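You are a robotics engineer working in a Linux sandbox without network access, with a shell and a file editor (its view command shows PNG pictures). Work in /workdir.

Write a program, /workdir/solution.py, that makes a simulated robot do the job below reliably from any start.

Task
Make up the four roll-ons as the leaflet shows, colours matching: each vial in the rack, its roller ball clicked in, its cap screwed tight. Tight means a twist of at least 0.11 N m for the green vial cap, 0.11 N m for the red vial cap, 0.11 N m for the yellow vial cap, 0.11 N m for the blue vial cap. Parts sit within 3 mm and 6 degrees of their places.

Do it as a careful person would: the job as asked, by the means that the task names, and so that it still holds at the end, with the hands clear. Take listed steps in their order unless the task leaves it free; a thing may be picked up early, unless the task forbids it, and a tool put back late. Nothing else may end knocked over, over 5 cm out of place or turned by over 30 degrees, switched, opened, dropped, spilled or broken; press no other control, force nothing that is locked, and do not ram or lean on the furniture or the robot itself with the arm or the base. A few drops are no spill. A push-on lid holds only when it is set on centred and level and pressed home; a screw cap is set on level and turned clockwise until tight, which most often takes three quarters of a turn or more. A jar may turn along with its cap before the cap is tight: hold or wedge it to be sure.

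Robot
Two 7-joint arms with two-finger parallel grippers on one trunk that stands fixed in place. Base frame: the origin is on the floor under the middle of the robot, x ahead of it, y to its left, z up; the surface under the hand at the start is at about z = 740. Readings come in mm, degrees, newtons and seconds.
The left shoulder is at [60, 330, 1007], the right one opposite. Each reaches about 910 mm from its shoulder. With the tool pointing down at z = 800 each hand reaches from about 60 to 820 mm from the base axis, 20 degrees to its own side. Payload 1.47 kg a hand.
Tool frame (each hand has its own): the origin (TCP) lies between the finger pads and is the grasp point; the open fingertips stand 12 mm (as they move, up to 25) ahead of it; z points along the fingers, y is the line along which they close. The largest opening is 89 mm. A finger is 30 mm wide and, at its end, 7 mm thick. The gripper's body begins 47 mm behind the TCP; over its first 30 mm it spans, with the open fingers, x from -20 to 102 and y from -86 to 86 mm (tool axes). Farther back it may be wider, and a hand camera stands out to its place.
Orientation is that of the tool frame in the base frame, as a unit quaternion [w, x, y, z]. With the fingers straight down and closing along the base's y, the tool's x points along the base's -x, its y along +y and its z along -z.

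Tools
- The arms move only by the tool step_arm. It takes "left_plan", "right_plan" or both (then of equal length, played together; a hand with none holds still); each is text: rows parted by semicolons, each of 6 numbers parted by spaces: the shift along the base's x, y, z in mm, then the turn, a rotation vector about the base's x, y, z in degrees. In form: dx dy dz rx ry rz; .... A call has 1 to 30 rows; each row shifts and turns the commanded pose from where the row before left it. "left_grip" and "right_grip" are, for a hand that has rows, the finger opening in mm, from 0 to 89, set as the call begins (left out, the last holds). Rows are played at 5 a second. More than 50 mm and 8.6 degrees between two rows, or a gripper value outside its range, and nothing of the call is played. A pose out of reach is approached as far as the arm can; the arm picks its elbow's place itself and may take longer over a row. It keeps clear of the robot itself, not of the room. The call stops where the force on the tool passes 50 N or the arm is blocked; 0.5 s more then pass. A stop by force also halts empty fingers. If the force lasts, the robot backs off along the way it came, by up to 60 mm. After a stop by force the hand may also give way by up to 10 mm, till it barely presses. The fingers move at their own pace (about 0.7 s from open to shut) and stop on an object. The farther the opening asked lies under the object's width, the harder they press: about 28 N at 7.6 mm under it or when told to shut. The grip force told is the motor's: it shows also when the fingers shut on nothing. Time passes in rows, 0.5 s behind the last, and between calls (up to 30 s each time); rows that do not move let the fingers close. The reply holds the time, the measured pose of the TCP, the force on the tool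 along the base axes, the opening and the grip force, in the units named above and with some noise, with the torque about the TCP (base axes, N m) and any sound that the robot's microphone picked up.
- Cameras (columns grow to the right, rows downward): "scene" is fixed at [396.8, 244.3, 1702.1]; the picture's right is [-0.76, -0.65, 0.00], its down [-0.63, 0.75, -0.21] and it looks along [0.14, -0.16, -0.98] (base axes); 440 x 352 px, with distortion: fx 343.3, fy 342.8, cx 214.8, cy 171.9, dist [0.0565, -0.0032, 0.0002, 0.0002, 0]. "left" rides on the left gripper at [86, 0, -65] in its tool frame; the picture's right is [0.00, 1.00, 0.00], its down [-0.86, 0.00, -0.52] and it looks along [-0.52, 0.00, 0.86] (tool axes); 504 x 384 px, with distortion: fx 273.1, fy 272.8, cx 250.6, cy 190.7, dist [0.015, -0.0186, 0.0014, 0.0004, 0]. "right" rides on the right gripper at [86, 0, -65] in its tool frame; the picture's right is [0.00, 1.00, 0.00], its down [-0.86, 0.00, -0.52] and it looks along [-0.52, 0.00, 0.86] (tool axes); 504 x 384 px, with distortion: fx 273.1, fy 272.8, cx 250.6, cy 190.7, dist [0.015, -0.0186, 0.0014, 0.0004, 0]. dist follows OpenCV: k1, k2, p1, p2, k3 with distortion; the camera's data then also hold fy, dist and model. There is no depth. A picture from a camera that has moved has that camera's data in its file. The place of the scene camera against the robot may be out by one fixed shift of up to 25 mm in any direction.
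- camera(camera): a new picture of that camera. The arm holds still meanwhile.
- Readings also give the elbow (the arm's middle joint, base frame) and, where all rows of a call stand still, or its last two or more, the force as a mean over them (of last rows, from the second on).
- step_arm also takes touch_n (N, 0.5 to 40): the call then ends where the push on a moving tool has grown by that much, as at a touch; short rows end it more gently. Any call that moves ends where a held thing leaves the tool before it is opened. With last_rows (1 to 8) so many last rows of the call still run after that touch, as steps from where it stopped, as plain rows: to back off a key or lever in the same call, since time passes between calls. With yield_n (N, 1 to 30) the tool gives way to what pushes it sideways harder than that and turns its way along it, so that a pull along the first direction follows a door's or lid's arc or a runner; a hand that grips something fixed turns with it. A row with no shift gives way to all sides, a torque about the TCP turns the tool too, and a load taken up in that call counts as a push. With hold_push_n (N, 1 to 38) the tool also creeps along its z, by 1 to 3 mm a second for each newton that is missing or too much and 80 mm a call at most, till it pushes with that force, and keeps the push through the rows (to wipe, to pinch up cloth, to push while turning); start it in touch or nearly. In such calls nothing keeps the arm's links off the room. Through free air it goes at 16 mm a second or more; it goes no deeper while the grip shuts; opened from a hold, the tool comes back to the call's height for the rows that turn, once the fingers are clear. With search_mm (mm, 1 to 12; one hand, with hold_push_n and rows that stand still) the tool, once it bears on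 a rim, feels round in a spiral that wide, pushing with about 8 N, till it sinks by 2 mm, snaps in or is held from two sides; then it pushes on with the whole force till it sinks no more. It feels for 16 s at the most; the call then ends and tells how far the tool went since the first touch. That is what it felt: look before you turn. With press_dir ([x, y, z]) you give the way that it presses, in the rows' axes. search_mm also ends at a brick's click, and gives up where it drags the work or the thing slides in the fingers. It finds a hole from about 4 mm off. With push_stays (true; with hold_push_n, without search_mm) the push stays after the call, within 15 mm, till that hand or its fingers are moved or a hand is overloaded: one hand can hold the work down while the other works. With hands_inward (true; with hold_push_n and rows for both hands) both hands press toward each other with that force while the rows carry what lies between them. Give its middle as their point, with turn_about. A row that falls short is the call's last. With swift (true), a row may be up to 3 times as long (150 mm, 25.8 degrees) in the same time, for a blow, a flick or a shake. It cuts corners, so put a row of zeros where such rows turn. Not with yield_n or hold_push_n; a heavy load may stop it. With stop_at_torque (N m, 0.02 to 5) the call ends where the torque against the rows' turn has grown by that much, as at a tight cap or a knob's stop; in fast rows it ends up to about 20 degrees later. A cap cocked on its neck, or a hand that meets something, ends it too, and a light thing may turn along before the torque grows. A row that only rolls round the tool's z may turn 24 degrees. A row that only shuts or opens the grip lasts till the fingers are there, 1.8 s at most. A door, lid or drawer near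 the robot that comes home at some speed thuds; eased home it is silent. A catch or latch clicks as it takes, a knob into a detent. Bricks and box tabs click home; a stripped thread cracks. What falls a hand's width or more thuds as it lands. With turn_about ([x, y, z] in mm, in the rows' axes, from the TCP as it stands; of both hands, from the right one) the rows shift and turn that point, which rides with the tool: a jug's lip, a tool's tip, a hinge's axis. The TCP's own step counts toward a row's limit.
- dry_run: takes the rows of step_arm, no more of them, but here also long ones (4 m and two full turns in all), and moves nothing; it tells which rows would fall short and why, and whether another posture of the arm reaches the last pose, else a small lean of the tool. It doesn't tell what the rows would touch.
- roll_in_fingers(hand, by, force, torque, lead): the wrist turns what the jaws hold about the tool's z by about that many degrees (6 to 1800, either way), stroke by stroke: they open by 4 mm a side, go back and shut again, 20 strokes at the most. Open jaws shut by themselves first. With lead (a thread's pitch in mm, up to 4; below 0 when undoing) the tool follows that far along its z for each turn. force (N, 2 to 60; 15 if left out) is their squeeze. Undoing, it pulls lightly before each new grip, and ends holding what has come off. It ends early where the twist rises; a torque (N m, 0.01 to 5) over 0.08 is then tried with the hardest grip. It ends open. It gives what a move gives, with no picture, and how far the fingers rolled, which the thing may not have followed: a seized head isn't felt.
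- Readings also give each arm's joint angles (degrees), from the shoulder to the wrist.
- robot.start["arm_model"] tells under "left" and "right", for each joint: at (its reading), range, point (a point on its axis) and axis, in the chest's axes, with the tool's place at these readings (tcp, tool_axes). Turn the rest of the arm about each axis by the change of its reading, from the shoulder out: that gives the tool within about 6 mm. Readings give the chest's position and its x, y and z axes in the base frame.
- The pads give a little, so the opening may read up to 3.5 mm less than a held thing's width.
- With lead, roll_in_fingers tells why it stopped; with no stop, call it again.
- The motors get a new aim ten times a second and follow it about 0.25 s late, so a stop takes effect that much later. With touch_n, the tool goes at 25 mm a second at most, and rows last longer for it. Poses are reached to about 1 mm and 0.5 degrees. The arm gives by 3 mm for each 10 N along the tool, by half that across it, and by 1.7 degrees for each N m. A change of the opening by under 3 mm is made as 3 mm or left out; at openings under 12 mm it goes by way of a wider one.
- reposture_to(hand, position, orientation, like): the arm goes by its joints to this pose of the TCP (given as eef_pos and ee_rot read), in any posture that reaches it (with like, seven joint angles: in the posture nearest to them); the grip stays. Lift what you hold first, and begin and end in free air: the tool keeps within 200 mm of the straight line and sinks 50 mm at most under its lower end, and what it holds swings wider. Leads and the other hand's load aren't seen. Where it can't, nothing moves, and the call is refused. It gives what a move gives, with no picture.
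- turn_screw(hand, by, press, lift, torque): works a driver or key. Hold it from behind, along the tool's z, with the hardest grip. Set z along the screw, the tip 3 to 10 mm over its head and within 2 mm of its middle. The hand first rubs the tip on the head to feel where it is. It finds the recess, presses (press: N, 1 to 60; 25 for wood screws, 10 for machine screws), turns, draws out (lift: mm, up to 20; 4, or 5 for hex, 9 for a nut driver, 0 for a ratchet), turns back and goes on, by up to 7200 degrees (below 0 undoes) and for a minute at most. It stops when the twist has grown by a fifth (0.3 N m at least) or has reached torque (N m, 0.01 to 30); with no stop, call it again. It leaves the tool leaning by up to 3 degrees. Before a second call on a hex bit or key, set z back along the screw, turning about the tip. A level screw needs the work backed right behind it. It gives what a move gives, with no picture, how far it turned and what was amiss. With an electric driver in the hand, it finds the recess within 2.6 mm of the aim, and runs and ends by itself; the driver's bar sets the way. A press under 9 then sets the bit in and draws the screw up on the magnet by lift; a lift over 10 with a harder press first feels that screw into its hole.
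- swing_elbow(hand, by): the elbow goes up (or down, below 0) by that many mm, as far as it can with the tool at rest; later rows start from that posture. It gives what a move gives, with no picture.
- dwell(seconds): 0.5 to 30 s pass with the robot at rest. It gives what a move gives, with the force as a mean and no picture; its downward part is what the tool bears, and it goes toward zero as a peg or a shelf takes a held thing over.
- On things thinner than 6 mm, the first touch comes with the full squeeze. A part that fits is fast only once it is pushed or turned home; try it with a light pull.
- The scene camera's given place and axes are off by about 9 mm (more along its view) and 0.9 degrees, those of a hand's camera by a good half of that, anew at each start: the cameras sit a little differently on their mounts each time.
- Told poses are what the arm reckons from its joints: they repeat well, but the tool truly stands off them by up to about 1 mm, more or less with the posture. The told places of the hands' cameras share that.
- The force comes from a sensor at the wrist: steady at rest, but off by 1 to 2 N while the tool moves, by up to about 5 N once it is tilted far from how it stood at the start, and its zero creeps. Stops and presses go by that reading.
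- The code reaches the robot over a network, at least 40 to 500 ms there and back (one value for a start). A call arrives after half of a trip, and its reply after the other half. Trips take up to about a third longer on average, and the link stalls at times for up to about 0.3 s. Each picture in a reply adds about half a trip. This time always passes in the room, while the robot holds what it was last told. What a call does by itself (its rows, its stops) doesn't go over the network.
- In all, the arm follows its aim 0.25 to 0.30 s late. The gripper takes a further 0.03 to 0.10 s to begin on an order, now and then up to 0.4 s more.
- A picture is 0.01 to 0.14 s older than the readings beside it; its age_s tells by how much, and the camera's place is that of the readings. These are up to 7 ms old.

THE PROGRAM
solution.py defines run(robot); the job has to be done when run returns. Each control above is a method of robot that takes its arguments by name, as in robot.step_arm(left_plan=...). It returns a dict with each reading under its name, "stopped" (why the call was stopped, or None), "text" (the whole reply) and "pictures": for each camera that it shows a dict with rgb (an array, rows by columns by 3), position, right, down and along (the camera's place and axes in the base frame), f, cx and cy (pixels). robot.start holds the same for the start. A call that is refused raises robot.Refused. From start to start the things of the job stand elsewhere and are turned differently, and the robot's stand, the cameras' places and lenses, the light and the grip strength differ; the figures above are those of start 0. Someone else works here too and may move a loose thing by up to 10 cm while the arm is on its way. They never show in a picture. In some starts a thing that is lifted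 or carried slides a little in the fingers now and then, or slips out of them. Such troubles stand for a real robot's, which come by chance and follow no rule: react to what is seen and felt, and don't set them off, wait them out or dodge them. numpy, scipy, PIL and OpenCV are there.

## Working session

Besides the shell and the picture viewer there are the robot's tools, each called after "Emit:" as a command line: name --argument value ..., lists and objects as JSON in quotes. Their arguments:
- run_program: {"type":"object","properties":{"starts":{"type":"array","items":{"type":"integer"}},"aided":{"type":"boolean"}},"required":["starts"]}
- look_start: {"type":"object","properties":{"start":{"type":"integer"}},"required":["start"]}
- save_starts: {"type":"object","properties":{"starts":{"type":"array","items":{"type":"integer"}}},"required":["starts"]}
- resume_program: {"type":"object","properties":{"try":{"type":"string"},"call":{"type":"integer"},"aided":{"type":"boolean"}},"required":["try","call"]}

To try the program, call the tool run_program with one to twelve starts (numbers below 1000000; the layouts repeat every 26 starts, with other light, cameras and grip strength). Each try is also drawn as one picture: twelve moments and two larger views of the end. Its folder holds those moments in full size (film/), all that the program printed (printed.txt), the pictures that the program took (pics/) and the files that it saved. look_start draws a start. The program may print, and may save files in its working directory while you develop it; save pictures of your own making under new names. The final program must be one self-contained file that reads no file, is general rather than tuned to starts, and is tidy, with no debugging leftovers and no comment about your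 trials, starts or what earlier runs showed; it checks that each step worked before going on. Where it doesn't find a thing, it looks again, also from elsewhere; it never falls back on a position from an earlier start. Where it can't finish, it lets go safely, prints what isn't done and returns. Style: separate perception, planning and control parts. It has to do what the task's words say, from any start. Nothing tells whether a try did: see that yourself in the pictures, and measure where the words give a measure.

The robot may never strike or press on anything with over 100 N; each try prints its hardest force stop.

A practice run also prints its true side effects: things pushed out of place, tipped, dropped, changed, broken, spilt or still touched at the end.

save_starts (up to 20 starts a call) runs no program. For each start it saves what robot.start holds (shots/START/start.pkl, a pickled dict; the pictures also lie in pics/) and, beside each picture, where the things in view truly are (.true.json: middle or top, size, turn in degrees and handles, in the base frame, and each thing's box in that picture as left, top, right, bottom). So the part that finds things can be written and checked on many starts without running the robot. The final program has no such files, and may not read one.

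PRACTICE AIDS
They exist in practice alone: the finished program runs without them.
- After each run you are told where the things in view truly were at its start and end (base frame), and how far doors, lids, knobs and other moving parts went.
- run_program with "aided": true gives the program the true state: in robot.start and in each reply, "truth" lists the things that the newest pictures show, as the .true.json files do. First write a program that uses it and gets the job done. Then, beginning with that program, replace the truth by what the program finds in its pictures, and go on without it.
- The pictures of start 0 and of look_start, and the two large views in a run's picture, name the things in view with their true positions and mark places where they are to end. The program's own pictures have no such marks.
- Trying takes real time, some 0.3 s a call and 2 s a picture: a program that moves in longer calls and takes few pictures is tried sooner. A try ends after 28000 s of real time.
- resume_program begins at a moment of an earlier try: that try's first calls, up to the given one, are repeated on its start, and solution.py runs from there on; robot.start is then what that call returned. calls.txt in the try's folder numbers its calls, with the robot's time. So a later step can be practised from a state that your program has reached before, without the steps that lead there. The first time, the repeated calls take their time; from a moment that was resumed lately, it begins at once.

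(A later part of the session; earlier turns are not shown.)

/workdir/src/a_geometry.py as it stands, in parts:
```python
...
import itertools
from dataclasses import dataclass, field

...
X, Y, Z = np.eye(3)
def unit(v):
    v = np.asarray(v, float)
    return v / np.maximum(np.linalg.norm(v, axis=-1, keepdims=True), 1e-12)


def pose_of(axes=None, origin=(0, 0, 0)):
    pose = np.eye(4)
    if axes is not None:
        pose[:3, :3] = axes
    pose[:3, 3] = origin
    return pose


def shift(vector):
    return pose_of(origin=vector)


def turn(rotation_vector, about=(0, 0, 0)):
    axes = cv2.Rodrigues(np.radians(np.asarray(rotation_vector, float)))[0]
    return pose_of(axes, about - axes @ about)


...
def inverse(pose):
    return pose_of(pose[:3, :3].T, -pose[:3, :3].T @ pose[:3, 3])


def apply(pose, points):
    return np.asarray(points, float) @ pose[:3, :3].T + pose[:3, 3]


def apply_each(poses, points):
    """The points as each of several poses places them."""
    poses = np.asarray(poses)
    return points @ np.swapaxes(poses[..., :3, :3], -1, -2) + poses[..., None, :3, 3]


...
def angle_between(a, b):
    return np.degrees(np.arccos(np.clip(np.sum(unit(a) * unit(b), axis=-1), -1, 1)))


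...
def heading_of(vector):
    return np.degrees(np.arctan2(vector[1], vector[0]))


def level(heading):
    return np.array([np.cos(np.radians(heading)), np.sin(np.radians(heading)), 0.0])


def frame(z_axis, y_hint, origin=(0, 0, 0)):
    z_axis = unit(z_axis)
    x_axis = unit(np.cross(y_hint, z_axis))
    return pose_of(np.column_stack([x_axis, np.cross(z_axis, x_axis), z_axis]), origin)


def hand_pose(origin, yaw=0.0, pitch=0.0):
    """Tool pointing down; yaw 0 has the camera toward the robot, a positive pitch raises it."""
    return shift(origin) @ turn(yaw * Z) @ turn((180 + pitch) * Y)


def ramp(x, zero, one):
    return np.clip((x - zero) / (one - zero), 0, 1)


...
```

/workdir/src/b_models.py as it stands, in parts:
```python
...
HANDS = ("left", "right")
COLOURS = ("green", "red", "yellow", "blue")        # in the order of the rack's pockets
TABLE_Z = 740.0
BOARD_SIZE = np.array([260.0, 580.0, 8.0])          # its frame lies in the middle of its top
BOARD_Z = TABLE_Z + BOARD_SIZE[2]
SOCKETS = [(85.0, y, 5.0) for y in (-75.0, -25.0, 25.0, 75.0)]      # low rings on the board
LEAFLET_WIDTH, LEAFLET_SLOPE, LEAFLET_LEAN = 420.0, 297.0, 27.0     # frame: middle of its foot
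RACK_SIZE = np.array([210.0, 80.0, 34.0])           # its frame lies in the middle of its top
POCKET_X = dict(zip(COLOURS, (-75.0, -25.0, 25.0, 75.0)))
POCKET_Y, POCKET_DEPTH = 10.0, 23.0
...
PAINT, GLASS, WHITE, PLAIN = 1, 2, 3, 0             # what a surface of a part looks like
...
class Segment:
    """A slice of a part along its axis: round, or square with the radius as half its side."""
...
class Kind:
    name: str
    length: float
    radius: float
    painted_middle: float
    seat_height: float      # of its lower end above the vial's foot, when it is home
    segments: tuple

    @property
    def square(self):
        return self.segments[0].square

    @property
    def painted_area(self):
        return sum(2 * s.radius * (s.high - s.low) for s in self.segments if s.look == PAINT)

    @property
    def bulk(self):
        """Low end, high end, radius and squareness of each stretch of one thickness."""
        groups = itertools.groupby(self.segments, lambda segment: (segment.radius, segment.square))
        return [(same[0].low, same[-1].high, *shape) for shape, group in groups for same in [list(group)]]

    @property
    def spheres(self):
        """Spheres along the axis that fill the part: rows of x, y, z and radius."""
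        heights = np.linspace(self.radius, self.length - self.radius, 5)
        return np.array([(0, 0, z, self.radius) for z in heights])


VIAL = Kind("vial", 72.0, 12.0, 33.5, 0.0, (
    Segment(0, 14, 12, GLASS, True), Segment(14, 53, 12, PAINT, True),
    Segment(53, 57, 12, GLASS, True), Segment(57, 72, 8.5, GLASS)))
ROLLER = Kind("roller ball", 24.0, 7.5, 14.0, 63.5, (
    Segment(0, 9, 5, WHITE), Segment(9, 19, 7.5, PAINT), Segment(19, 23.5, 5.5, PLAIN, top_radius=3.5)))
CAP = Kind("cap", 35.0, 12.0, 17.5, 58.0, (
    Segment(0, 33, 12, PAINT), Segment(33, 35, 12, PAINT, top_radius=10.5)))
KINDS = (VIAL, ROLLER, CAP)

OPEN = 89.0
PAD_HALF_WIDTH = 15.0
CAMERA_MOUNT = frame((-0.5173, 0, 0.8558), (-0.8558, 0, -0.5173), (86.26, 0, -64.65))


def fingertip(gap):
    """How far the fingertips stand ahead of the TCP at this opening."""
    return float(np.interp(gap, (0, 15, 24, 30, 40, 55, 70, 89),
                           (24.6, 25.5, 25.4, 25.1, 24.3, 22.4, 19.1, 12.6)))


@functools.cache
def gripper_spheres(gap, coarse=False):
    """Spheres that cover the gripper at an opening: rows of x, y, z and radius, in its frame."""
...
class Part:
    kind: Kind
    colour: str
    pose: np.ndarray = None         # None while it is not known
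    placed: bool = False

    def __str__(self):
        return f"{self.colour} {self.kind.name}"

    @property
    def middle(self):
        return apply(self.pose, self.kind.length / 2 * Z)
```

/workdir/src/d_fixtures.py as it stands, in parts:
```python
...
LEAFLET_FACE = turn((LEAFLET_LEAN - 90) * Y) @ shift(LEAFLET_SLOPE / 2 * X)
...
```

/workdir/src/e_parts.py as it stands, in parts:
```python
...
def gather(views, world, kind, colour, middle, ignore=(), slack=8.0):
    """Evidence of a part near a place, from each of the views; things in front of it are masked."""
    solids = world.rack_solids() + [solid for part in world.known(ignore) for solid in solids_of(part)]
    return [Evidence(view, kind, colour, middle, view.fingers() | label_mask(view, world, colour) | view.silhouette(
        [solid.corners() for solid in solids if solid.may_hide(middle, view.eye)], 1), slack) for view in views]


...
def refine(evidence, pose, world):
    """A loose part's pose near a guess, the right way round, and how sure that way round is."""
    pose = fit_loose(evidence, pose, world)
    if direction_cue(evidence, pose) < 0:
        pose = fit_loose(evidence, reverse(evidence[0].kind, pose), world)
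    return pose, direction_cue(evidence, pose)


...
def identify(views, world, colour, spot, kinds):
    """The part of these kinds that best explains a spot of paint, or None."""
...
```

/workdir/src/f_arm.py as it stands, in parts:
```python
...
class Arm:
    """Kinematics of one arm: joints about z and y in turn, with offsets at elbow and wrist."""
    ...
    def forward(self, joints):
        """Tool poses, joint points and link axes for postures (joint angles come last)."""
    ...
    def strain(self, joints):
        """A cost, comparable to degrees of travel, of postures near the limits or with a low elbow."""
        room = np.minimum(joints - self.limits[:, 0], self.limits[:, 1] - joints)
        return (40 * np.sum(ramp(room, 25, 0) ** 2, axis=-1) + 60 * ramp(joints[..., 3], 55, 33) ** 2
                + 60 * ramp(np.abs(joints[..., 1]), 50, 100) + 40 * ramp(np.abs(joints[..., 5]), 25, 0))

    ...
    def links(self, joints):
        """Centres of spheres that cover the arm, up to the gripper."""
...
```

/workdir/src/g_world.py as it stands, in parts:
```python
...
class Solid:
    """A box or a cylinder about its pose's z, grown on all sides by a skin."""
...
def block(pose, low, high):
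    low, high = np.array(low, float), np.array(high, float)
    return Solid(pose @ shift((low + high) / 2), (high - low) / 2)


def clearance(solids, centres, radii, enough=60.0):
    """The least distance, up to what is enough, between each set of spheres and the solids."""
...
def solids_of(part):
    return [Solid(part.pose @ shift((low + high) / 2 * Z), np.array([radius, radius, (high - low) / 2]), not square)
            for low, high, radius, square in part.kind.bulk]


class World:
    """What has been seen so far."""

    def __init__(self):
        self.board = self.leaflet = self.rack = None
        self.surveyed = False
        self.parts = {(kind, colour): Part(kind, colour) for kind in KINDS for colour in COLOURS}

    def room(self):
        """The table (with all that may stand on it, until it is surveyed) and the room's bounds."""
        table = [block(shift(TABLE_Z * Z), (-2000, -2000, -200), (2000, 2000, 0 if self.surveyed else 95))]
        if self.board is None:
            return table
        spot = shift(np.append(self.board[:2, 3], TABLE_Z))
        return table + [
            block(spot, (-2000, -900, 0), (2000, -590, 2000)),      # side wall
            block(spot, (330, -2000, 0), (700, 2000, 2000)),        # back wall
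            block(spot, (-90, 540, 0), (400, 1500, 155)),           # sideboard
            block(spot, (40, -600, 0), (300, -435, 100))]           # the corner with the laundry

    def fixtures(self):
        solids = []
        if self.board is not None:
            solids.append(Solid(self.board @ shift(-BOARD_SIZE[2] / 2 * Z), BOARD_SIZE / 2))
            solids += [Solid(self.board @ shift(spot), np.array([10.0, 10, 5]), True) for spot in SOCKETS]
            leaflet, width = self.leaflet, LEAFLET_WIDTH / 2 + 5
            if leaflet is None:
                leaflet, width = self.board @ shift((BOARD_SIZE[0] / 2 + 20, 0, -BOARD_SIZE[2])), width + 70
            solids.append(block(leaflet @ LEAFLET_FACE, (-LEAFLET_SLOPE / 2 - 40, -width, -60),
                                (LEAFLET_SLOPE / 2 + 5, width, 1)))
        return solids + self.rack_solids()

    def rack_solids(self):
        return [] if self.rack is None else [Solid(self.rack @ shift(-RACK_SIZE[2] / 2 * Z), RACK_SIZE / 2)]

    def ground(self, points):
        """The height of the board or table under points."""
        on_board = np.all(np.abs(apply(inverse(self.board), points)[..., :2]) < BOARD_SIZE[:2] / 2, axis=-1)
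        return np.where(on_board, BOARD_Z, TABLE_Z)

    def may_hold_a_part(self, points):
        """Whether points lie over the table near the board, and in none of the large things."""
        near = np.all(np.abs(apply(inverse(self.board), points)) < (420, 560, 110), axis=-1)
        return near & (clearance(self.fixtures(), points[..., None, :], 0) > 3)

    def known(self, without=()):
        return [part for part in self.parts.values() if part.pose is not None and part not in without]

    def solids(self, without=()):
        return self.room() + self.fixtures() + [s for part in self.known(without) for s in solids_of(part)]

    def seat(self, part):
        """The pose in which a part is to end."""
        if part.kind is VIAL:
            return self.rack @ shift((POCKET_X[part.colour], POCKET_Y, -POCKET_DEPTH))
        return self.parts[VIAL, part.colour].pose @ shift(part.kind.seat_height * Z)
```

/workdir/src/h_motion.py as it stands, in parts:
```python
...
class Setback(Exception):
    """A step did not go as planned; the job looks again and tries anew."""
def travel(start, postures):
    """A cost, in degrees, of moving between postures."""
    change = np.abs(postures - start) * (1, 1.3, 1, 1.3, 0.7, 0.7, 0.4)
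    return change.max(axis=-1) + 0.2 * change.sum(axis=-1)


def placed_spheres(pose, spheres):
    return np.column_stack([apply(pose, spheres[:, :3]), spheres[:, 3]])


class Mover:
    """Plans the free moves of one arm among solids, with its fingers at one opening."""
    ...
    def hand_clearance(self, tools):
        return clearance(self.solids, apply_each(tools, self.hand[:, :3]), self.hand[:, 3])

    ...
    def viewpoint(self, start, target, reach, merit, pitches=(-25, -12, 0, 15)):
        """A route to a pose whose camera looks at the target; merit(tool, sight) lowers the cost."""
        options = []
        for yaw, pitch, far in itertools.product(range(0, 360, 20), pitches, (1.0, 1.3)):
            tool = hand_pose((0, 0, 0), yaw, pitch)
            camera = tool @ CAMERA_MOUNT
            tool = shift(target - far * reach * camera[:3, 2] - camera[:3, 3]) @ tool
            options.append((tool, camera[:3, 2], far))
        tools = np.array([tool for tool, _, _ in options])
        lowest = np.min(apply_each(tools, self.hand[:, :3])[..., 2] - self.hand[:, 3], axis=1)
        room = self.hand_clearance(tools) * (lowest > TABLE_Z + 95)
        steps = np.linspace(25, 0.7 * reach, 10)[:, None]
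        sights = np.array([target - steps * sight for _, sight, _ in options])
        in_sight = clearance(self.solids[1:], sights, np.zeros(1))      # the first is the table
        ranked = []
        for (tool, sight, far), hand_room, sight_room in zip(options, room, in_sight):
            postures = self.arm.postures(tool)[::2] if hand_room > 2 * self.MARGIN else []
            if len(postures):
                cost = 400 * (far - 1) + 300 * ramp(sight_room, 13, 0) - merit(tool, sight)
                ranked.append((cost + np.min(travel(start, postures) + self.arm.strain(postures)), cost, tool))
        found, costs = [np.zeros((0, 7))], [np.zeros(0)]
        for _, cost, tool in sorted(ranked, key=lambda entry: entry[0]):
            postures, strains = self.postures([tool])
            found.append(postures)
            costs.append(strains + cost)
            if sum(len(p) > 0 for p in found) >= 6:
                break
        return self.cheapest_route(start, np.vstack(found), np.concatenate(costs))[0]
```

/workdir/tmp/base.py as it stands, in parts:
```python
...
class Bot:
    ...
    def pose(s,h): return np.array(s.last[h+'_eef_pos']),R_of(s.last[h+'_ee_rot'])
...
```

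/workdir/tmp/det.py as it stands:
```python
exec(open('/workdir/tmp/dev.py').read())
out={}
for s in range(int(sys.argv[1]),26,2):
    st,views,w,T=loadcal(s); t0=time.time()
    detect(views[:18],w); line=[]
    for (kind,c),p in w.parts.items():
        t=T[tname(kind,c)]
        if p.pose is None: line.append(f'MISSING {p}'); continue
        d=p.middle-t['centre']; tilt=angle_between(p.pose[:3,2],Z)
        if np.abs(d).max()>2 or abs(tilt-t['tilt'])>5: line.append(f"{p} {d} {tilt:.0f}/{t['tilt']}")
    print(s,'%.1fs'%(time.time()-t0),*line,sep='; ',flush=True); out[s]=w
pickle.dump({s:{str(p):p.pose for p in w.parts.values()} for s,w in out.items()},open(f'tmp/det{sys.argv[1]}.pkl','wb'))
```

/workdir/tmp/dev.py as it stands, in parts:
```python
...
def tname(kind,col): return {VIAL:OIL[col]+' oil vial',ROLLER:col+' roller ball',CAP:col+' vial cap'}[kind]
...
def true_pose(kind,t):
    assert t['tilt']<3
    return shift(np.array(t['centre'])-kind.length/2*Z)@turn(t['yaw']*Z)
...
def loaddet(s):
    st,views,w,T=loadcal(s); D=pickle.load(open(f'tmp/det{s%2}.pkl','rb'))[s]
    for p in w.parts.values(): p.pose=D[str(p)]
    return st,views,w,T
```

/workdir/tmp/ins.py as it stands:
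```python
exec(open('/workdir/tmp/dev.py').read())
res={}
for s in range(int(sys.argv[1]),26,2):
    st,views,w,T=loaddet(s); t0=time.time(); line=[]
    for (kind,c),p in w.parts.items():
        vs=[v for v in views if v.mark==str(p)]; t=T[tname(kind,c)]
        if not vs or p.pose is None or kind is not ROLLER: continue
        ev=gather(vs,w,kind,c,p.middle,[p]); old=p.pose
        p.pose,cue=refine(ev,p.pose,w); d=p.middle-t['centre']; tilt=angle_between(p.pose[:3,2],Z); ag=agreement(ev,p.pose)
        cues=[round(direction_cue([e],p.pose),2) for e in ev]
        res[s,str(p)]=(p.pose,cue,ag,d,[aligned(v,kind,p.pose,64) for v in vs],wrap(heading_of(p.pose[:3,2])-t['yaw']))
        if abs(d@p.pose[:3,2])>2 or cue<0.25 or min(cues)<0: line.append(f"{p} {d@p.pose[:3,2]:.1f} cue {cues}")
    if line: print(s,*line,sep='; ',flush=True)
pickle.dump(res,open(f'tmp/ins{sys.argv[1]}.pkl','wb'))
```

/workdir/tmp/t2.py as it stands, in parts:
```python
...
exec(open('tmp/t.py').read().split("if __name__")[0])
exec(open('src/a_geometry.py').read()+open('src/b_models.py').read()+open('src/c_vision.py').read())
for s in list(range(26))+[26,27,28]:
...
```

View /workdir/tmp/a.png

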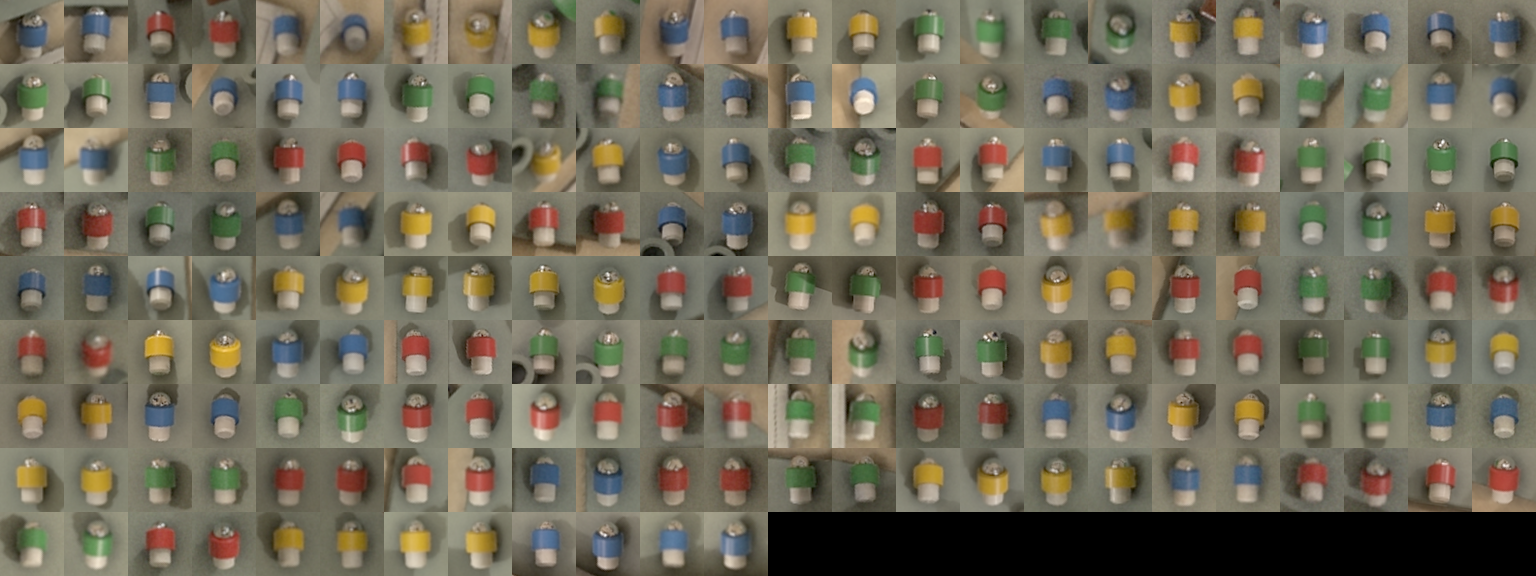

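```bash
cd /workdir
python3 - <<'E'
s=open('src/b_models.py').read()
s=s.replace('''    seat_height: float      # of its lower end above the vial's foot, when it is home
    segments: tuple
''','''    seat_height: float      # of its lower end above the vial's foot, when it is home
    segments: tuple
    hold: tuple = None      # the stretch of its axis that the pads can hold
    lowest_pad: float = 0   # how far down a pad may reach if the part is to go home in that grasp
    firm_length: float = 0  # so much of the stretch between the pads makes a firm grasp

    @property
    def width(self):
        return 2 * self.radius
''')
s=s.replace("Segment(57, 72, 8.5, GLASS)))","Segment(57, 72, 8.5, GLASS)), (0, 57), 30.0, 20.0)")
s=s.replace("Segment(19, 23.5, 5.5, PLAIN, top_radius=3.5)))","Segment(19, 23.5, 5.5, PLAIN, top_radius=3.5)),\n    (9, 19), 11.5, 6.0)")
s=s.replace("top_radius=10.5)))","top_radius=10.5)), (0, 33), 5.0, 22.0)")
s=s.replace('''KINDS = (VIAL, ROLLER, CAP)
''','''KINDS = (VIAL, ROLLER, CAP)


@functools.cache
def roll_on(top):
    """What shows above the rack of a roll-on that is made up as far as one kind of part."""
    covered = {VIAL: VIAL.length, ROLLER: VIAL.length, CAP: CAP.seat_height}[top]
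    segments = [replace(s, low=max(s.low, POCKET_DEPTH)) for s in VIAL.segments if POCKET_DEPTH < s.high <= covered]
    segments += [replace(s, low=s.low + top.seat_height, high=s.high + top.seat_height)
                 for s in top.segments if top is not VIAL and s.look != WHITE]
    return Kind("roll-on", VIAL.length, VIAL.radius, 55.0, 0.0, tuple(segments))

''')
s=s.replace('''    pose: np.ndarray = None         # None while it is not known
    placed: bool = False
''','''    pose: np.ndarray = None         # None while it is not known
    seated: bool = False            # in its pocket or on its vial
    fast: bool = False              # clicked in or screwed tight
    done: bool = False              # seen to be in its place
''')
open('src/b_models.py','w').write(s)
s=open('src/a_geometry.py').read()
s=s.replace("from dataclasses import dataclass, field","from dataclasses import dataclass, replace")
open('src/a_geometry.py','w').write(s)

s=open('src/g_world.py').read()
i=s.index('class World:')
s=s[:i]+'''class World:
    """What has been seen so far."""

    def __init__(self):
        self.board = self.leaflet = self.rack = None
        self.parts = {(kind, colour): Part(kind, colour) for kind in KINDS for colour in COLOURS}

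    def known(self, without=()):
        return [part for part in self.parts.values() if part.pose is not None and part not in without]

    def seat(self, part):
        """The pose in which a part is to end."""
        if part.kind is VIAL:
            return self.rack @ shift((POCKET_X[part.colour], POCKET_Y, -POCKET_DEPTH))
        return self.parts[VIAL, part.colour].pose @ shift(part.kind.seat_height * Z)

    def move_rack(self, pose):
        for part in self.known():
            if part.seated:
                part.pose = pose @ inverse(self.rack) @ part.pose
        self.rack = pose

    def ground(self, points):
        """The height of the board or table under points."""
        on_board = np.all(np.abs(apply(inverse(self.board), points)[..., :2]) < BOARD_SIZE[:2] / 2, axis=-1)
        return np.where(on_board, BOARD_Z, TABLE_Z)

    def ground_solids(self, cover=0.0):
        """The table, raised by a cover for whatever may stand on it, and the board."""
        solids = [block(shift(TABLE_Z * Z), (-2000, -2000, -200), (2000, 2000, cover))]
        if self.board is not None:
            solids.append(Solid(self.board @ shift(-BOARD_SIZE[2] / 2 * Z), BOARD_SIZE / 2))
        return solids

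    def rack_solids(self):
        return [] if self.rack is None else [Solid(self.rack @ shift(-RACK_SIZE[2] / 2 * Z), RACK_SIZE / 2)]

    def fixtures(self):
        """The large things on the table and the bounds of the work place."""
        if self.board is None:
            return []
        spot = shift(np.append(self.board[:2, 3], TABLE_Z))
        leaflet, width = self.leaflet, LEAFLET_WIDTH / 2 + 3
        if leaflet is None:
            leaflet, width = self.board @ shift((BOARD_SIZE[0] / 2 + 20, 0, -BOARD_SIZE[2])), width + 110
        return self.rack_solids() + [
            block(leaflet @ LEAFLET_FACE, (-LEAFLET_SLOPE / 2 - 40, -width, -60), (LEAFLET_SLOPE / 2 + 5, width, 0)),
            block(spot, (-2000, -900, 0), (2000, -590, 2000)),      # side wall
            block(spot, (330, -2000, 0), (700, 2000, 2000)),        # back wall
            block(spot, (-90, 540, 0), (400, 1500, 155)),           # sideboard
            block(spot, (40, -600, 0), (300, -435, 100)),           # the corner with the laundry
            *(Solid(self.board @ shift(socket), np.array([10.0, 10, 5]), True) for socket in SOCKETS)]

    def obstacles(self, without=()):
        return self.fixtures() + [solid for part in self.known(without) for solid in solids_of(part)]

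    def may_hold_a_part(self, points):
        """Whether points lie over the table near the board, and in none of the large things."""
        near = np.all(np.abs(apply(inverse(self.board), points)) < (420, 560, 110), axis=-1)
        return near & (clearance(self.ground_solids() + self.fixtures(), points[..., None, :], 0) > 3)
'''
open('src/g_world.py','w').write(s)

s=open('src/h_motion.py').read()
s=s.replace('''        lowest = np.min(apply_each(tools, self.hand[:, :3])[..., 2] - self.hand[:, 3], axis=1)
        room = self.hand_clearance(tools) * (lowest > TABLE_Z + 95)
''','''        room = self.hand_clearance(tools)
''')
s=s.replace("if hand_room > 2 * self.MARGIN else []","if hand_room > 1.3 * self.MARGIN else []")
open('src/h_motion.py','w').write(s)
E
cat > src/i_transfer.py <<'E'


# ======================================================================================
# Planning: grasps and transfers
# ======================================================================================

COVER = 82.0            # free moves keep above this layer over the table, where things may stand
RELEASE = 10.0          # how much wider than a part the fingers open to let it go
SLANTS = (0, 15, 30, 45, 60, 74, 82, 90, 98, 106, 120, 135, 150, 165, 180)      # of the tool to a part's axis


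@dataclass
class Approach:
    """Tool poses on a straight line from free air down to the work, and the opening for it."""
    path: np.ndarray
    opening: float
    cost: float


@dataclass
class Transfer:
    """How a hand is to pick a part up, and where to lay it if it cannot go home in that grasp."""
    hand: str
    pick: Approach
    stopover: np.ndarray = None


def firmness(kind, grasps):
    """For tool poses in a part's frame, the share of a firm grasp that the pads get of it."""
    heights = np.arange(kind.hold[0] + 0.25, kind.hold[1], 0.5)
    local = (heights[:, None] * Z - grasps[..., None, :3, 3]) @ grasps[..., :3, :3]
    excess = np.stack([np.abs(local[..., 0]) - PAD_HALF_WIDTH, local[..., 2] - fingertip(kind.width)], axis=-1) + 4
    inside = 4 - np.linalg.norm(np.maximum(excess, 0), axis=-1) - np.minimum(excess.max(axis=-1), 0)
    return np.minimum(0.5 * np.sum(ramp(inside, 0.5, 3), axis=-1) / kind.firm_length, 1)


def upward(tool):
    """The direction nearest to straight up in which the fingers can slide off a part."""
    return unit(Z - tool[2, 1] * tool[:3, 1])


def spins_of(kind, pose):
    """Turns about a part's axis that leave it as it is, the first with its x as high as can be."""
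    if kind.square:
        return np.arange(0.0, 360, 90)
    return heading_of(pose[2]) + np.array([-10, 10, *range(0, 360, 20)])


def grasps(part, world, homeward):
    """Tool poses that hold a loose part clear of the ground, with their costs, the cheapest first."""
    kind, tip, found = part.kind, fingertip(part.kind.width), []
    spheres = np.vstack([gripper_spheres(kind.width), gripper_spheres(kind.width + 12)])
    lows = np.arange(kind.lowest_pad if homeward else -24.0, kind.hold[1], 1.5)
    for spin, slant in itertools.product(spins_of(kind, part.pose), SLANTS):
        grasp = hand_pose((0, 0, 0), spin, slant) @ shift((min(kind.radius, 11) - tip) * Z)
        tool = part.pose @ grasp
        tilt, roll = angle_between(tool[:3, 2], -Z), abs(angle_between(tool[:3, 1], Z) - 90)
        if tilt > 62 or roll > 22:
            continue
        lowest = apply(grasp, [(x, 0, tip - 4) for x in (4 - PAD_HALF_WIDTH, PAD_HALF_WIDTH - 4)])[:, 2].min() - 4
        tools = np.array([part.pose @ shift((low - lowest) * Z) @ grasp for low in lows])
        fingers = apply_each(tools, spheres[spheres[:, 3] < 7, :3])
        sunk = np.max(world.ground(fingers) + 1.0 + spheres[spheres[:, 3] < 7, 3] - fingers[..., 2], axis=1)
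        tools[:, :3, 3] += np.maximum(sunk, 0)[:, None] * upward(tool) / upward(tool)[2]
        firm = firmness(kind, inverse(part.pose) @ tools)
        aside = np.abs(apply(inverse(part.pose), apply_each(tools, (tip - 8) * Z[None])[:, 0])[:, 2] - np.mean(kind.hold))
        costs = 250 * (1 - firm) + 1.5 * tilt + 4 * roll + 0.3 * aside + np.where(firm < 0.6, np.inf, 0)
        for _ in range(1 if homeward and kind is ROLLER else 4):
            best = costs.argmin()
            if np.isfinite(costs[best]):
                found += [(costs[best], tools[best]), (costs[best], tools[best] @ turn(180 * Z))]
            costs[max(best - 2, 0):best + 3] = np.inf
    return sorted(found, key=lambda entry: entry[0])


class Planner:
    """Plans for one arm at a time, while the other rests in a known posture."""

    def __init__(self, world, arms, resting):
        self.world, self.arms, self.resting = world, arms, resting

    def idle_arm(self, hand):
        other = HANDS[1 - HANDS.index(hand)]
        arm, joints = self.arms[other], self.resting[other]
        spheres = np.vstack([
            np.column_stack([arm.links(joints), Arm.LINK_RADII]),
            placed_spheres(arm.forward(joints)[0], np.array([(20, 0, -70, 110), (0, 0, -10, 60)])),
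            (*(arm.shoulder - 60 * Z), 90), (*(arm.shoulder - 190 * Z), 90)])
        return [Solid(shift(sphere[:3]), np.zeros(3), skin=sphere[3] + 15) for sphere in spheres]

    def mover(self, hand, gap, part=None, grasp=None, cover=COVER):
        """A mover for a hand that holds the part, if any, with the tool at this pose in the part's frame."""
        load = None if grasp is None else placed_spheres(inverse(grasp), part.kind.spheres)
        solids = self.world.ground_solids(cover) + self.world.obstacles([part]) + self.idle_arm(hand)
        return Mover(self.arms[hand], solids, gap, load)

    def approach(self, tool, way_out, gaps, part=None, grasp=None):
        """The straight way to a tool pose, if the hand has room on it at each opening; else None."""
        obstacles, room = self.world.obstacles([part]), np.inf
        line = np.array([shift(rise * way_out) @ tool for rise in (0, 4, 9, 15, 23, 33, 45, 60, 80)])
        for gap in gaps:
            spheres = gripper_spheres(round(gap))
            centres, radii = apply_each(line, spheres[:, :3]), spheres[:, 3] + 3 * (spheres[:, 3] > 7)
            room = min(room, clearance(obstacles, centres, radii, 10.0).min())
            if room < 0.8 or clearance(self.world.ground_solids(), centres[:2], radii, 10.0).min() < -0.3:
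                return None
        spheres = gripper_spheres(round(max(gaps)), coarse=True)
        if grasp is not None:
            spheres = np.vstack([spheres, placed_spheres(inverse(grasp), part.kind.spheres)])
        rises = np.arange(40.0, 150.0, 5.0)
        centres = apply(tool, spheres[:, :3]) + rises[:, None, None] * way_out
        free = clearance(self.world.ground_solids(COVER) + obstacles, centres, spheres[:, 3]) >= Mover.MARGIN - 2
        if not free.any():
            return None
        path = np.array([shift(rise * way_out) @ tool for rise in np.linspace(rises[free.argmax()], 0, 4)])
        return Approach(path, max(gaps), 120 * ramp(room, 5, 0.8) ** 2 + 20 * ramp(room, 10, 5))

    def postures(self, hand, approach):
        """Postures at the top of an approach from which the arm can follow it, with their costs."""
        postures, costs = self.mover(hand, approach.opening, cover=0.0).postures(approach.path)
        return postures, costs + approach.cost

    def best(self, hand, approaches, enough=4):
        """The cheapest of some approaches that the arm can follow, and its cost; or None."""
        found = []
        for approach in sorted(filter(None, approaches), key=lambda approach: approach.cost):
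            costs = self.postures(hand, approach)[1]
            if len(costs):
                found.append((approach, costs.min()))
            if sum(cost < 90 for _, cost in found) >= enough:
                break
        return min(found, key=lambda entry: entry[1], default=None)

    def pick(self, part, tool):
        """The approach to a grasp, with the fingers as wide as there is room for; or None."""
        options, grasp, width = [], inverse(part.pose) @ tool, part.kind.width
        for spare, cost in ((16, 0), (11, 20), (7, 70)):
            option = self.approach(tool, upward(tool), (width + spare, width), part, grasp)
            if option is not None:
                options.append(replace(option, cost=option.cost + cost))
                if option.cost < 20:
                    break
        return min(options, key=lambda option: option.cost, default=None)

    def deliveries(self, part, grasp, goal, way_out):
        """The approaches by which a part in a grasp can be brought to a pose and let go."""
        width, kind = part.kind.width, part.kind
        spins = spins_of(kind, goal) - (0 if kind.square else heading_of(np.cross(grasp[:3, 1], Z)))
        tools = [goal @ turn(spin * Z) @ grasp for spin in spins]
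        return [self.approach(tool, way_out, (width + RELEASE, width), part, grasp)
                for tool in tools if tool[2, 2] < 0.2 and abs(tool[:3, 1] @ way_out) < 0.1]

    def homecomings(self, part, grasp):
        seat = self.world.seat(part)
        return self.deliveries(part, grasp, seat, seat[:3, 2])

    def direct(self, part, enough=3):
        """The cheapest transfer that takes a part home in one grasp, or None."""
        found, endings = [], {}
        for cost, tool in grasps(part, self.world, homeward=True):
            if len(found) >= enough or (found and cost > min(total for total, _ in found)):
                break
            grasp = inverse(part.pose) @ tool
            shape = (*np.round(grasp[2], 1), round(np.hypot(*grasp[:2, 3])))
            for hand, (pick, pick_cost) in self.picks(part, tool):
                if (hand, shape) not in endings:
                    endings[hand, shape] = self.best(hand, self.homecomings(part, grasp))
                if endings[hand, shape] is not None:
                    found.append((cost + pick_cost + endings[hand, shape][1], Transfer(hand, pick)))
        return min(found, key=lambda entry: entry[0], default=(0, None))

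    def picks(self, part, tool):
        """The hands that can get to a grasp, each with its approach and the cost."""
        hands = [hand for hand in HANDS if len(self.arms[hand].postures(tool))]
        pick = self.pick(part, tool) if hands else None
        return [(hand, way) for hand in hands for way in [self.best(hand, [pick])] if way is not None]

    def free_spots(self, part, count=3):
        """Places with room around them, on the board or the table, that both hands reach well."""
        spots = np.array([(x, y, 0.0) for x in range(350, 661, 15) for y in range(-240, 241, 15)])
        spots[:, 2] = self.world.ground(spots)
        ring = (part.kind.length / 2 + 22) * np.array([level(heading) for heading in range(0, 360, 30)])
        even = np.all(self.world.ground(spots[:, None] + ring) == spots[:, 2:], axis=1)
        room = clearance(self.world.obstacles([part]), spots[:, None] + 10 * Z, part.kind.length / 2, 90.0)
        reach = np.max([np.linalg.norm((spots - arm.shoulder)[:, :2], axis=1) for arm in self.arms.values()], axis=0)
        costs = np.where(even & (room > 30), np.maximum(reach, 560) - 2 * room + 0.1 * np.abs(spots[:, 0] - 440), np.inf)
        chosen = []
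        while len(chosen) < count and np.isfinite(costs.min()):
            chosen.append(spots[costs.argmin()])
            costs[np.linalg.norm(spots - chosen[-1], axis=1) < 70] = np.inf
        return chosen

    def stopovers(self, part, standing):
        """Poses in which a part could rest on its way."""
        kind, poses = part.kind, []
        for spot in self.free_spots(part):
            if standing:
                poses += [shift(spot) @ turn(yaw * Z) for yaw in (0, 30, 60)[:1 + 2 * kind.square]]
            else:
                poses += [frame(level(heading), Z, spot + kind.radius * Z) @ shift(-kind.length / 2 * Z)
                          for heading in (180, 135, 225, 90, 270, 45, 315, 0)]
        return poses

    def indirect(self, part):
        """A transfer to a resting place from which the part can go home, or None."""
        holds = []
        for cost, tool in grasps(part, self.world, homeward=False):
            holds += [(cost + way[1], hand, way[0]) for hand, way in self.picks(part, tool)]
            if len(holds) >= 14:
                break
        holds.sort(key=lambda hold: hold[0])
        goals = self.stopovers(part, False)
        if part.kind is VIAL:
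            goals = self.stopovers(part, True) + goals
        for goal in goals if holds else []:
            ways = (Transfer(hand, pick, goal) for _, hand, pick in holds
                    if self.best(hand, self.deliveries(part, inverse(part.pose) @ pick.path[-1], goal, Z)))
            transfer = next(ways, None)
            if transfer is not None and self.direct_from(part, goal):
                return transfer
        return None

    def direct_from(self, part, pose):
        now, part.pose = part.pose, pose
        cost, transfer = self.direct(part, enough=1)
        part.pose = now
        return transfer is not None

    def transfer(self, part):
        cost, transfer = self.direct(part)
        if transfer is None or cost > 330:
            transfer = self.indirect(part) or transfer
        if transfer is None:
            raise Setback(f"there is no way to pick the {part} up")
        return transfer

    def overhead(self, part, height, gaps):
        """The hand and approach that put the TCP over a seated part, at this height in its frame."""
        approaches = [self.approach(part.pose @ hand_pose(height * Z, yaw), part.pose[:3, 2], gaps, part)
                      for yaw in range(0, 360, 20)]
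        options = []
        for hand, approach in itertools.product(HANDS, filter(None, approaches)):
            postures, costs = self.postures(hand, approach)
            costs = costs + 3 * np.maximum(np.abs(postures[:, 6]) - 50, 0)      # the wrist is to turn both ways
            options += [(costs.min(), hand, approach, postures, costs)] if len(costs) else []
        if not options:
            raise Setback(f"no hand gets over the {part}")
        return min(options, key=lambda option: option[0])[1:]
E
cat > tmp/pl.py <<'E'
exec(open('/workdir/tmp/dev.py').read())
PARK={"left": hand_pose((330, 340, 1070)), "right": hand_pose((330, -300, 1070))}
def setup(s):
    st,views,w,T=loaddet(s)
    for (kind,c),p in w.parts.items():
        vs=[v for v in views if v.mark==str(p)]; t=T[tname(kind,c)]
        if p.pose is None: p.pose=identify(vs,w,c,np.array(t['centre']),[kind]).pose
        if vs: p.pose=refine(gather(vs,w,kind,c,p.middle,[p]),p.pose,w)[0]
        elif kind is VIAL: p.pose=true_pose(kind,t)
    ch=pose_of(np.array(st['chest axes']).T,st['chest position']); arms={h:Arm(st['arm_model'][h],ch) for h in HANDS}
    rest={}
    for h in HANDS: q=arms[h].postures(PARK[h]); rest[h]=q[np.argmin(travel(np.array(st[h+'_joint angles']),q)+arms[h].strain(q))]
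    return w,arms,rest
if not os.path.exists(f'tmp/worlds{sys.argv[1]}.pkl'):
    W={}
    for s in range(int(sys.argv[1]),26,2):
        w,arms,rest=setup(s); W[s]=(w.rack,w.board,w.leaflet,{str(p):p.pose for p in w.parts.values()},rest)
    pickle.dump(W,open(f'tmp/worlds{sys.argv[1]}.pkl','wb'))
W=pickle.load(open(f'tmp/worlds{sys.argv[1]}.pkl','rb'))
for s in W:
    if len(sys.argv)>2 and str(s) not in sys.argv[2:]: continue
    w=World(); w.rack,w.board,w.leaflet,D,rest=W[s]
    for p in w.parts.values(): p.pose=D[str(p)]
    st=pickle.load(open(f'shots/{s}/start.pkl','rb')); ch=pose_of(np.array(st['chest axes']).T,st['chest position']); arms={h:Arm(st['arm_model'][h],ch) for h in HANDS}
    pl=Planner(w,arms,rest); t0=time.time(); line=[]
    for kind in KINDS:
        for c in COLOURS:
            p=w.parts[kind,c]; tag=kind.name[0].upper()+c[0]
            try:
                tr=pl.transfer(p); tool=tr.pick.path[-1]; g=inverse(p.pose)@tool
                d=f"{tag}:{tr.hand[0]}{angle_between(tool[:3,2],-Z):.0f}"+('*' if tr.stopover is not None else '')+('' if tr.pick.cost<25 else f'c{tr.pick.cost:.0f}')+('' if firmness(kind,g)>.9 else f'f{firmness(kind,g):.1f}')
            except Setback as e: d=f'{tag}:FAIL'
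            p.pose=w.seat(p); p.seated=True
            if kind is CAP:
                try: pl.overhead(p,39.5,(36,24))
                except Setback: d+='!OVER'
            line.append(d)
    print(s,'%.0fs'%(time.time()-t0),*line,flush=True)
E
sh two.sh tmp/pl.py
```

```text
0 9s Vg:l0 Vr:l0 Vy:l0 Vb:l0 Rg:l16* Rr:l0 Ry:r0 Rb:l0 Cg:l16c40 Cr:l0 Cy:l0 Cb:r0
2 15s Vg:l0 Vr:l0 Vy:l8 Vb:r0 Rg:r0 Rr:l0 Ry:l0 Rb:r0 Cg:r0*c44 Cr:r0 Cy:r20 Cb:r8
4 10s Vg:l0 Vr:l0 Vy:l0 Vb:r2 Rg:FAIL Rr:l0 Ry:l0 Rb:l8*c45 Cg:r9 Cr:r0 Cy:r0 Cb:r0
6 17s Vg:l0* Vr:l0 Vy:l0 Vb:FAIL Rg:r0c27 Rr:l0 Ry:l0 Rb:l10c90 Cg:r8 Cr:r0 Cy:r0* Cb:r0
8 8s Vg:l0 Vr:l0 Vy:l0 Vb:l0 Rg:FAIL Rr:r0 Ry:l0 Rb:l10 Cg:r8 Cr:l0 Cy:l0 Cb:r0
10 9s Vg:l0 Vr:l0 Vy:l0 Vb:l15 Rg:r0 Rr:r10 Ry:r0 Rb:l0 Cg:r8 Cr:r0 Cy:l0 Cb:r8
12 9s Vg:l0 Vr:l0 Vy:l0 Vb:l0 Rg:r0 Rr:l0 Ry:r0 Rb:l0c202 Cg:r0 Cr:r0 Cy:l0 Cb:r0
14 10s Vg:l16* Vr:l0 Vy:l0 Vb:r0 Rg:r0* Rr:l8 Ry:r8 Rb:r0 Cg:l0 Cr:r8 Cy:r0 Cb:r0
16 12s Vg:l0 Vr:l0 Vy:l0 Vb:r1 Rg:l0 Rr:r0 Ry:r0 Rb:r0 Cg:r13f0.8 Cr:r8 Cy:r8 Cb:r0
18 8s Vg:l0 Vr:l0 Vy:l0 Vb:l16 Rg:r8 Rr:r0 Ry:r0 Rb:FAIL Cg:r10 Cr:r0 Cy:r0 Cb:r8
20 14s Vg:l16* Vr:l0 Vy:l0 Vb:l0 Rg:l0 Rr:l10 Ry:r0 Rb:r0* Cg:l13*c71 Cr:r0 Cy:r0 Cb:r0
22 9s Vg:l0 Vr:l0 Vy:l0 Vb:l0 Rg:r8* Rr:l8* Ry:FAIL Rb:l0 Cg:r0 Cr:r8 Cy:r0 Cb:r1
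24 8s Vg:l0 Vr:l0 Vy:l0 Vb:l2 Rg:l0 Rr:l0 Ry:r0 Rb:r0 Cg:r0 Cr:r0 Cy:r0 Cb:r0
1 12s Vg:l0 Vr:l0 Vy:l0 Vb:l0 Rg:FAIL Rr:l0 Ry:l0 Rb:l16* Cg:r8 Cr:r8 Cy:l16c205f0.8 Cb:r8
3 9s Vg:l0 Vr:l0 Vy:l0 Vb:l1 Rg:l8* Rr:r0 Ry:l0c32 Rb:l0c35 Cg:r0 Cr:r0 Cy:r0c77 Cb:r0
5 9s Vg:l0 Vr:l0 Vy:l0 Vb:r0 Rg:l0 Rr:r16*c37 Ry:l0 Rb:r8 Cg:r0 Cr:r17 Cy:r0 Cb:r1
7 12s Vg:l15 Vr:l0 Vy:l0 Vb:l15 Rg:l0 Rr:l31*c171f0.8 Ry:r8 Rb:r0 Cg:r16* Cr:r0 Cy:r0 Cb:r0
9 10s Vg:l15 Vr:l8 Vy:l0 Vb:l0 Rg:r10 Rr:r8 Ry:r16* Rb:r0 Cg:r8 Cr:r0 Cy:r8 Cb:r8
11 8s Vg:l0 Vr:l0 Vy:l0 Vb:r0 Rg:FAIL Rr:r10c58 Ry:l0 Rb:r0c40 Cg:r8 Cr:r0 Cy:r8c71 Cb:r0
13 9s Vg:l0 Vr:r0 Vy:l0 Vb:l0 Rg:l0 Rr:r0 Ry:l31*c139f0.6 Rb:r0* Cg:r0 Cr:r0 Cy:r0 Cb:r8
15 9s Vg:l0 Vr:l0 Vy:l0 Vb:r0 Rg:l0 Rr:l10 Ry:l0 Rb:l60* Cg:FAIL Cr:r0 Cy:r21 Cb:r11
17 10s Vg:l33 Vr:l0 Vy:l0 Vb:l0 Rg:l0 Rr:l10c47 Ry:l0 Rb:l0c69 Cg:r8 Cr:r0 Cy:r0 Cb:r0
19 13s Vg:l15 Vr:l0c95 Vy:l0 Vb:l16 Rg:l0 Rr:r0 Ry:r0 Rb:r30* Cg:l45c156f0.6 Cr:r0c149 Cy:r0 Cb:r0
21 12s Vg:l0 Vr:l0 Vy:l0 Vb:l16 Rg:l0 Rr:r0 Ry:l8c44 Rb:l0 Cg:r0 Cr:r0* Cy:r0 Cb:r8
23 11s Vg:l0 Vr:l0 Vy:l8 Vb:l0 Rg:l30*c53 Rr:l0* Ry:r8* Rb:l0 Cg:l20c49 Cr:r0 Cy:r0 Cb:r0
25 10s Vg:l60*c181 Vr:r0 Vy:l0 Vb:l1 Rg:r8 Rr:r0c51 Ry:r19*c66 Rb:FAIL Cg:r0 Cr:r0 Cy:r0c41 Cb:r0
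```

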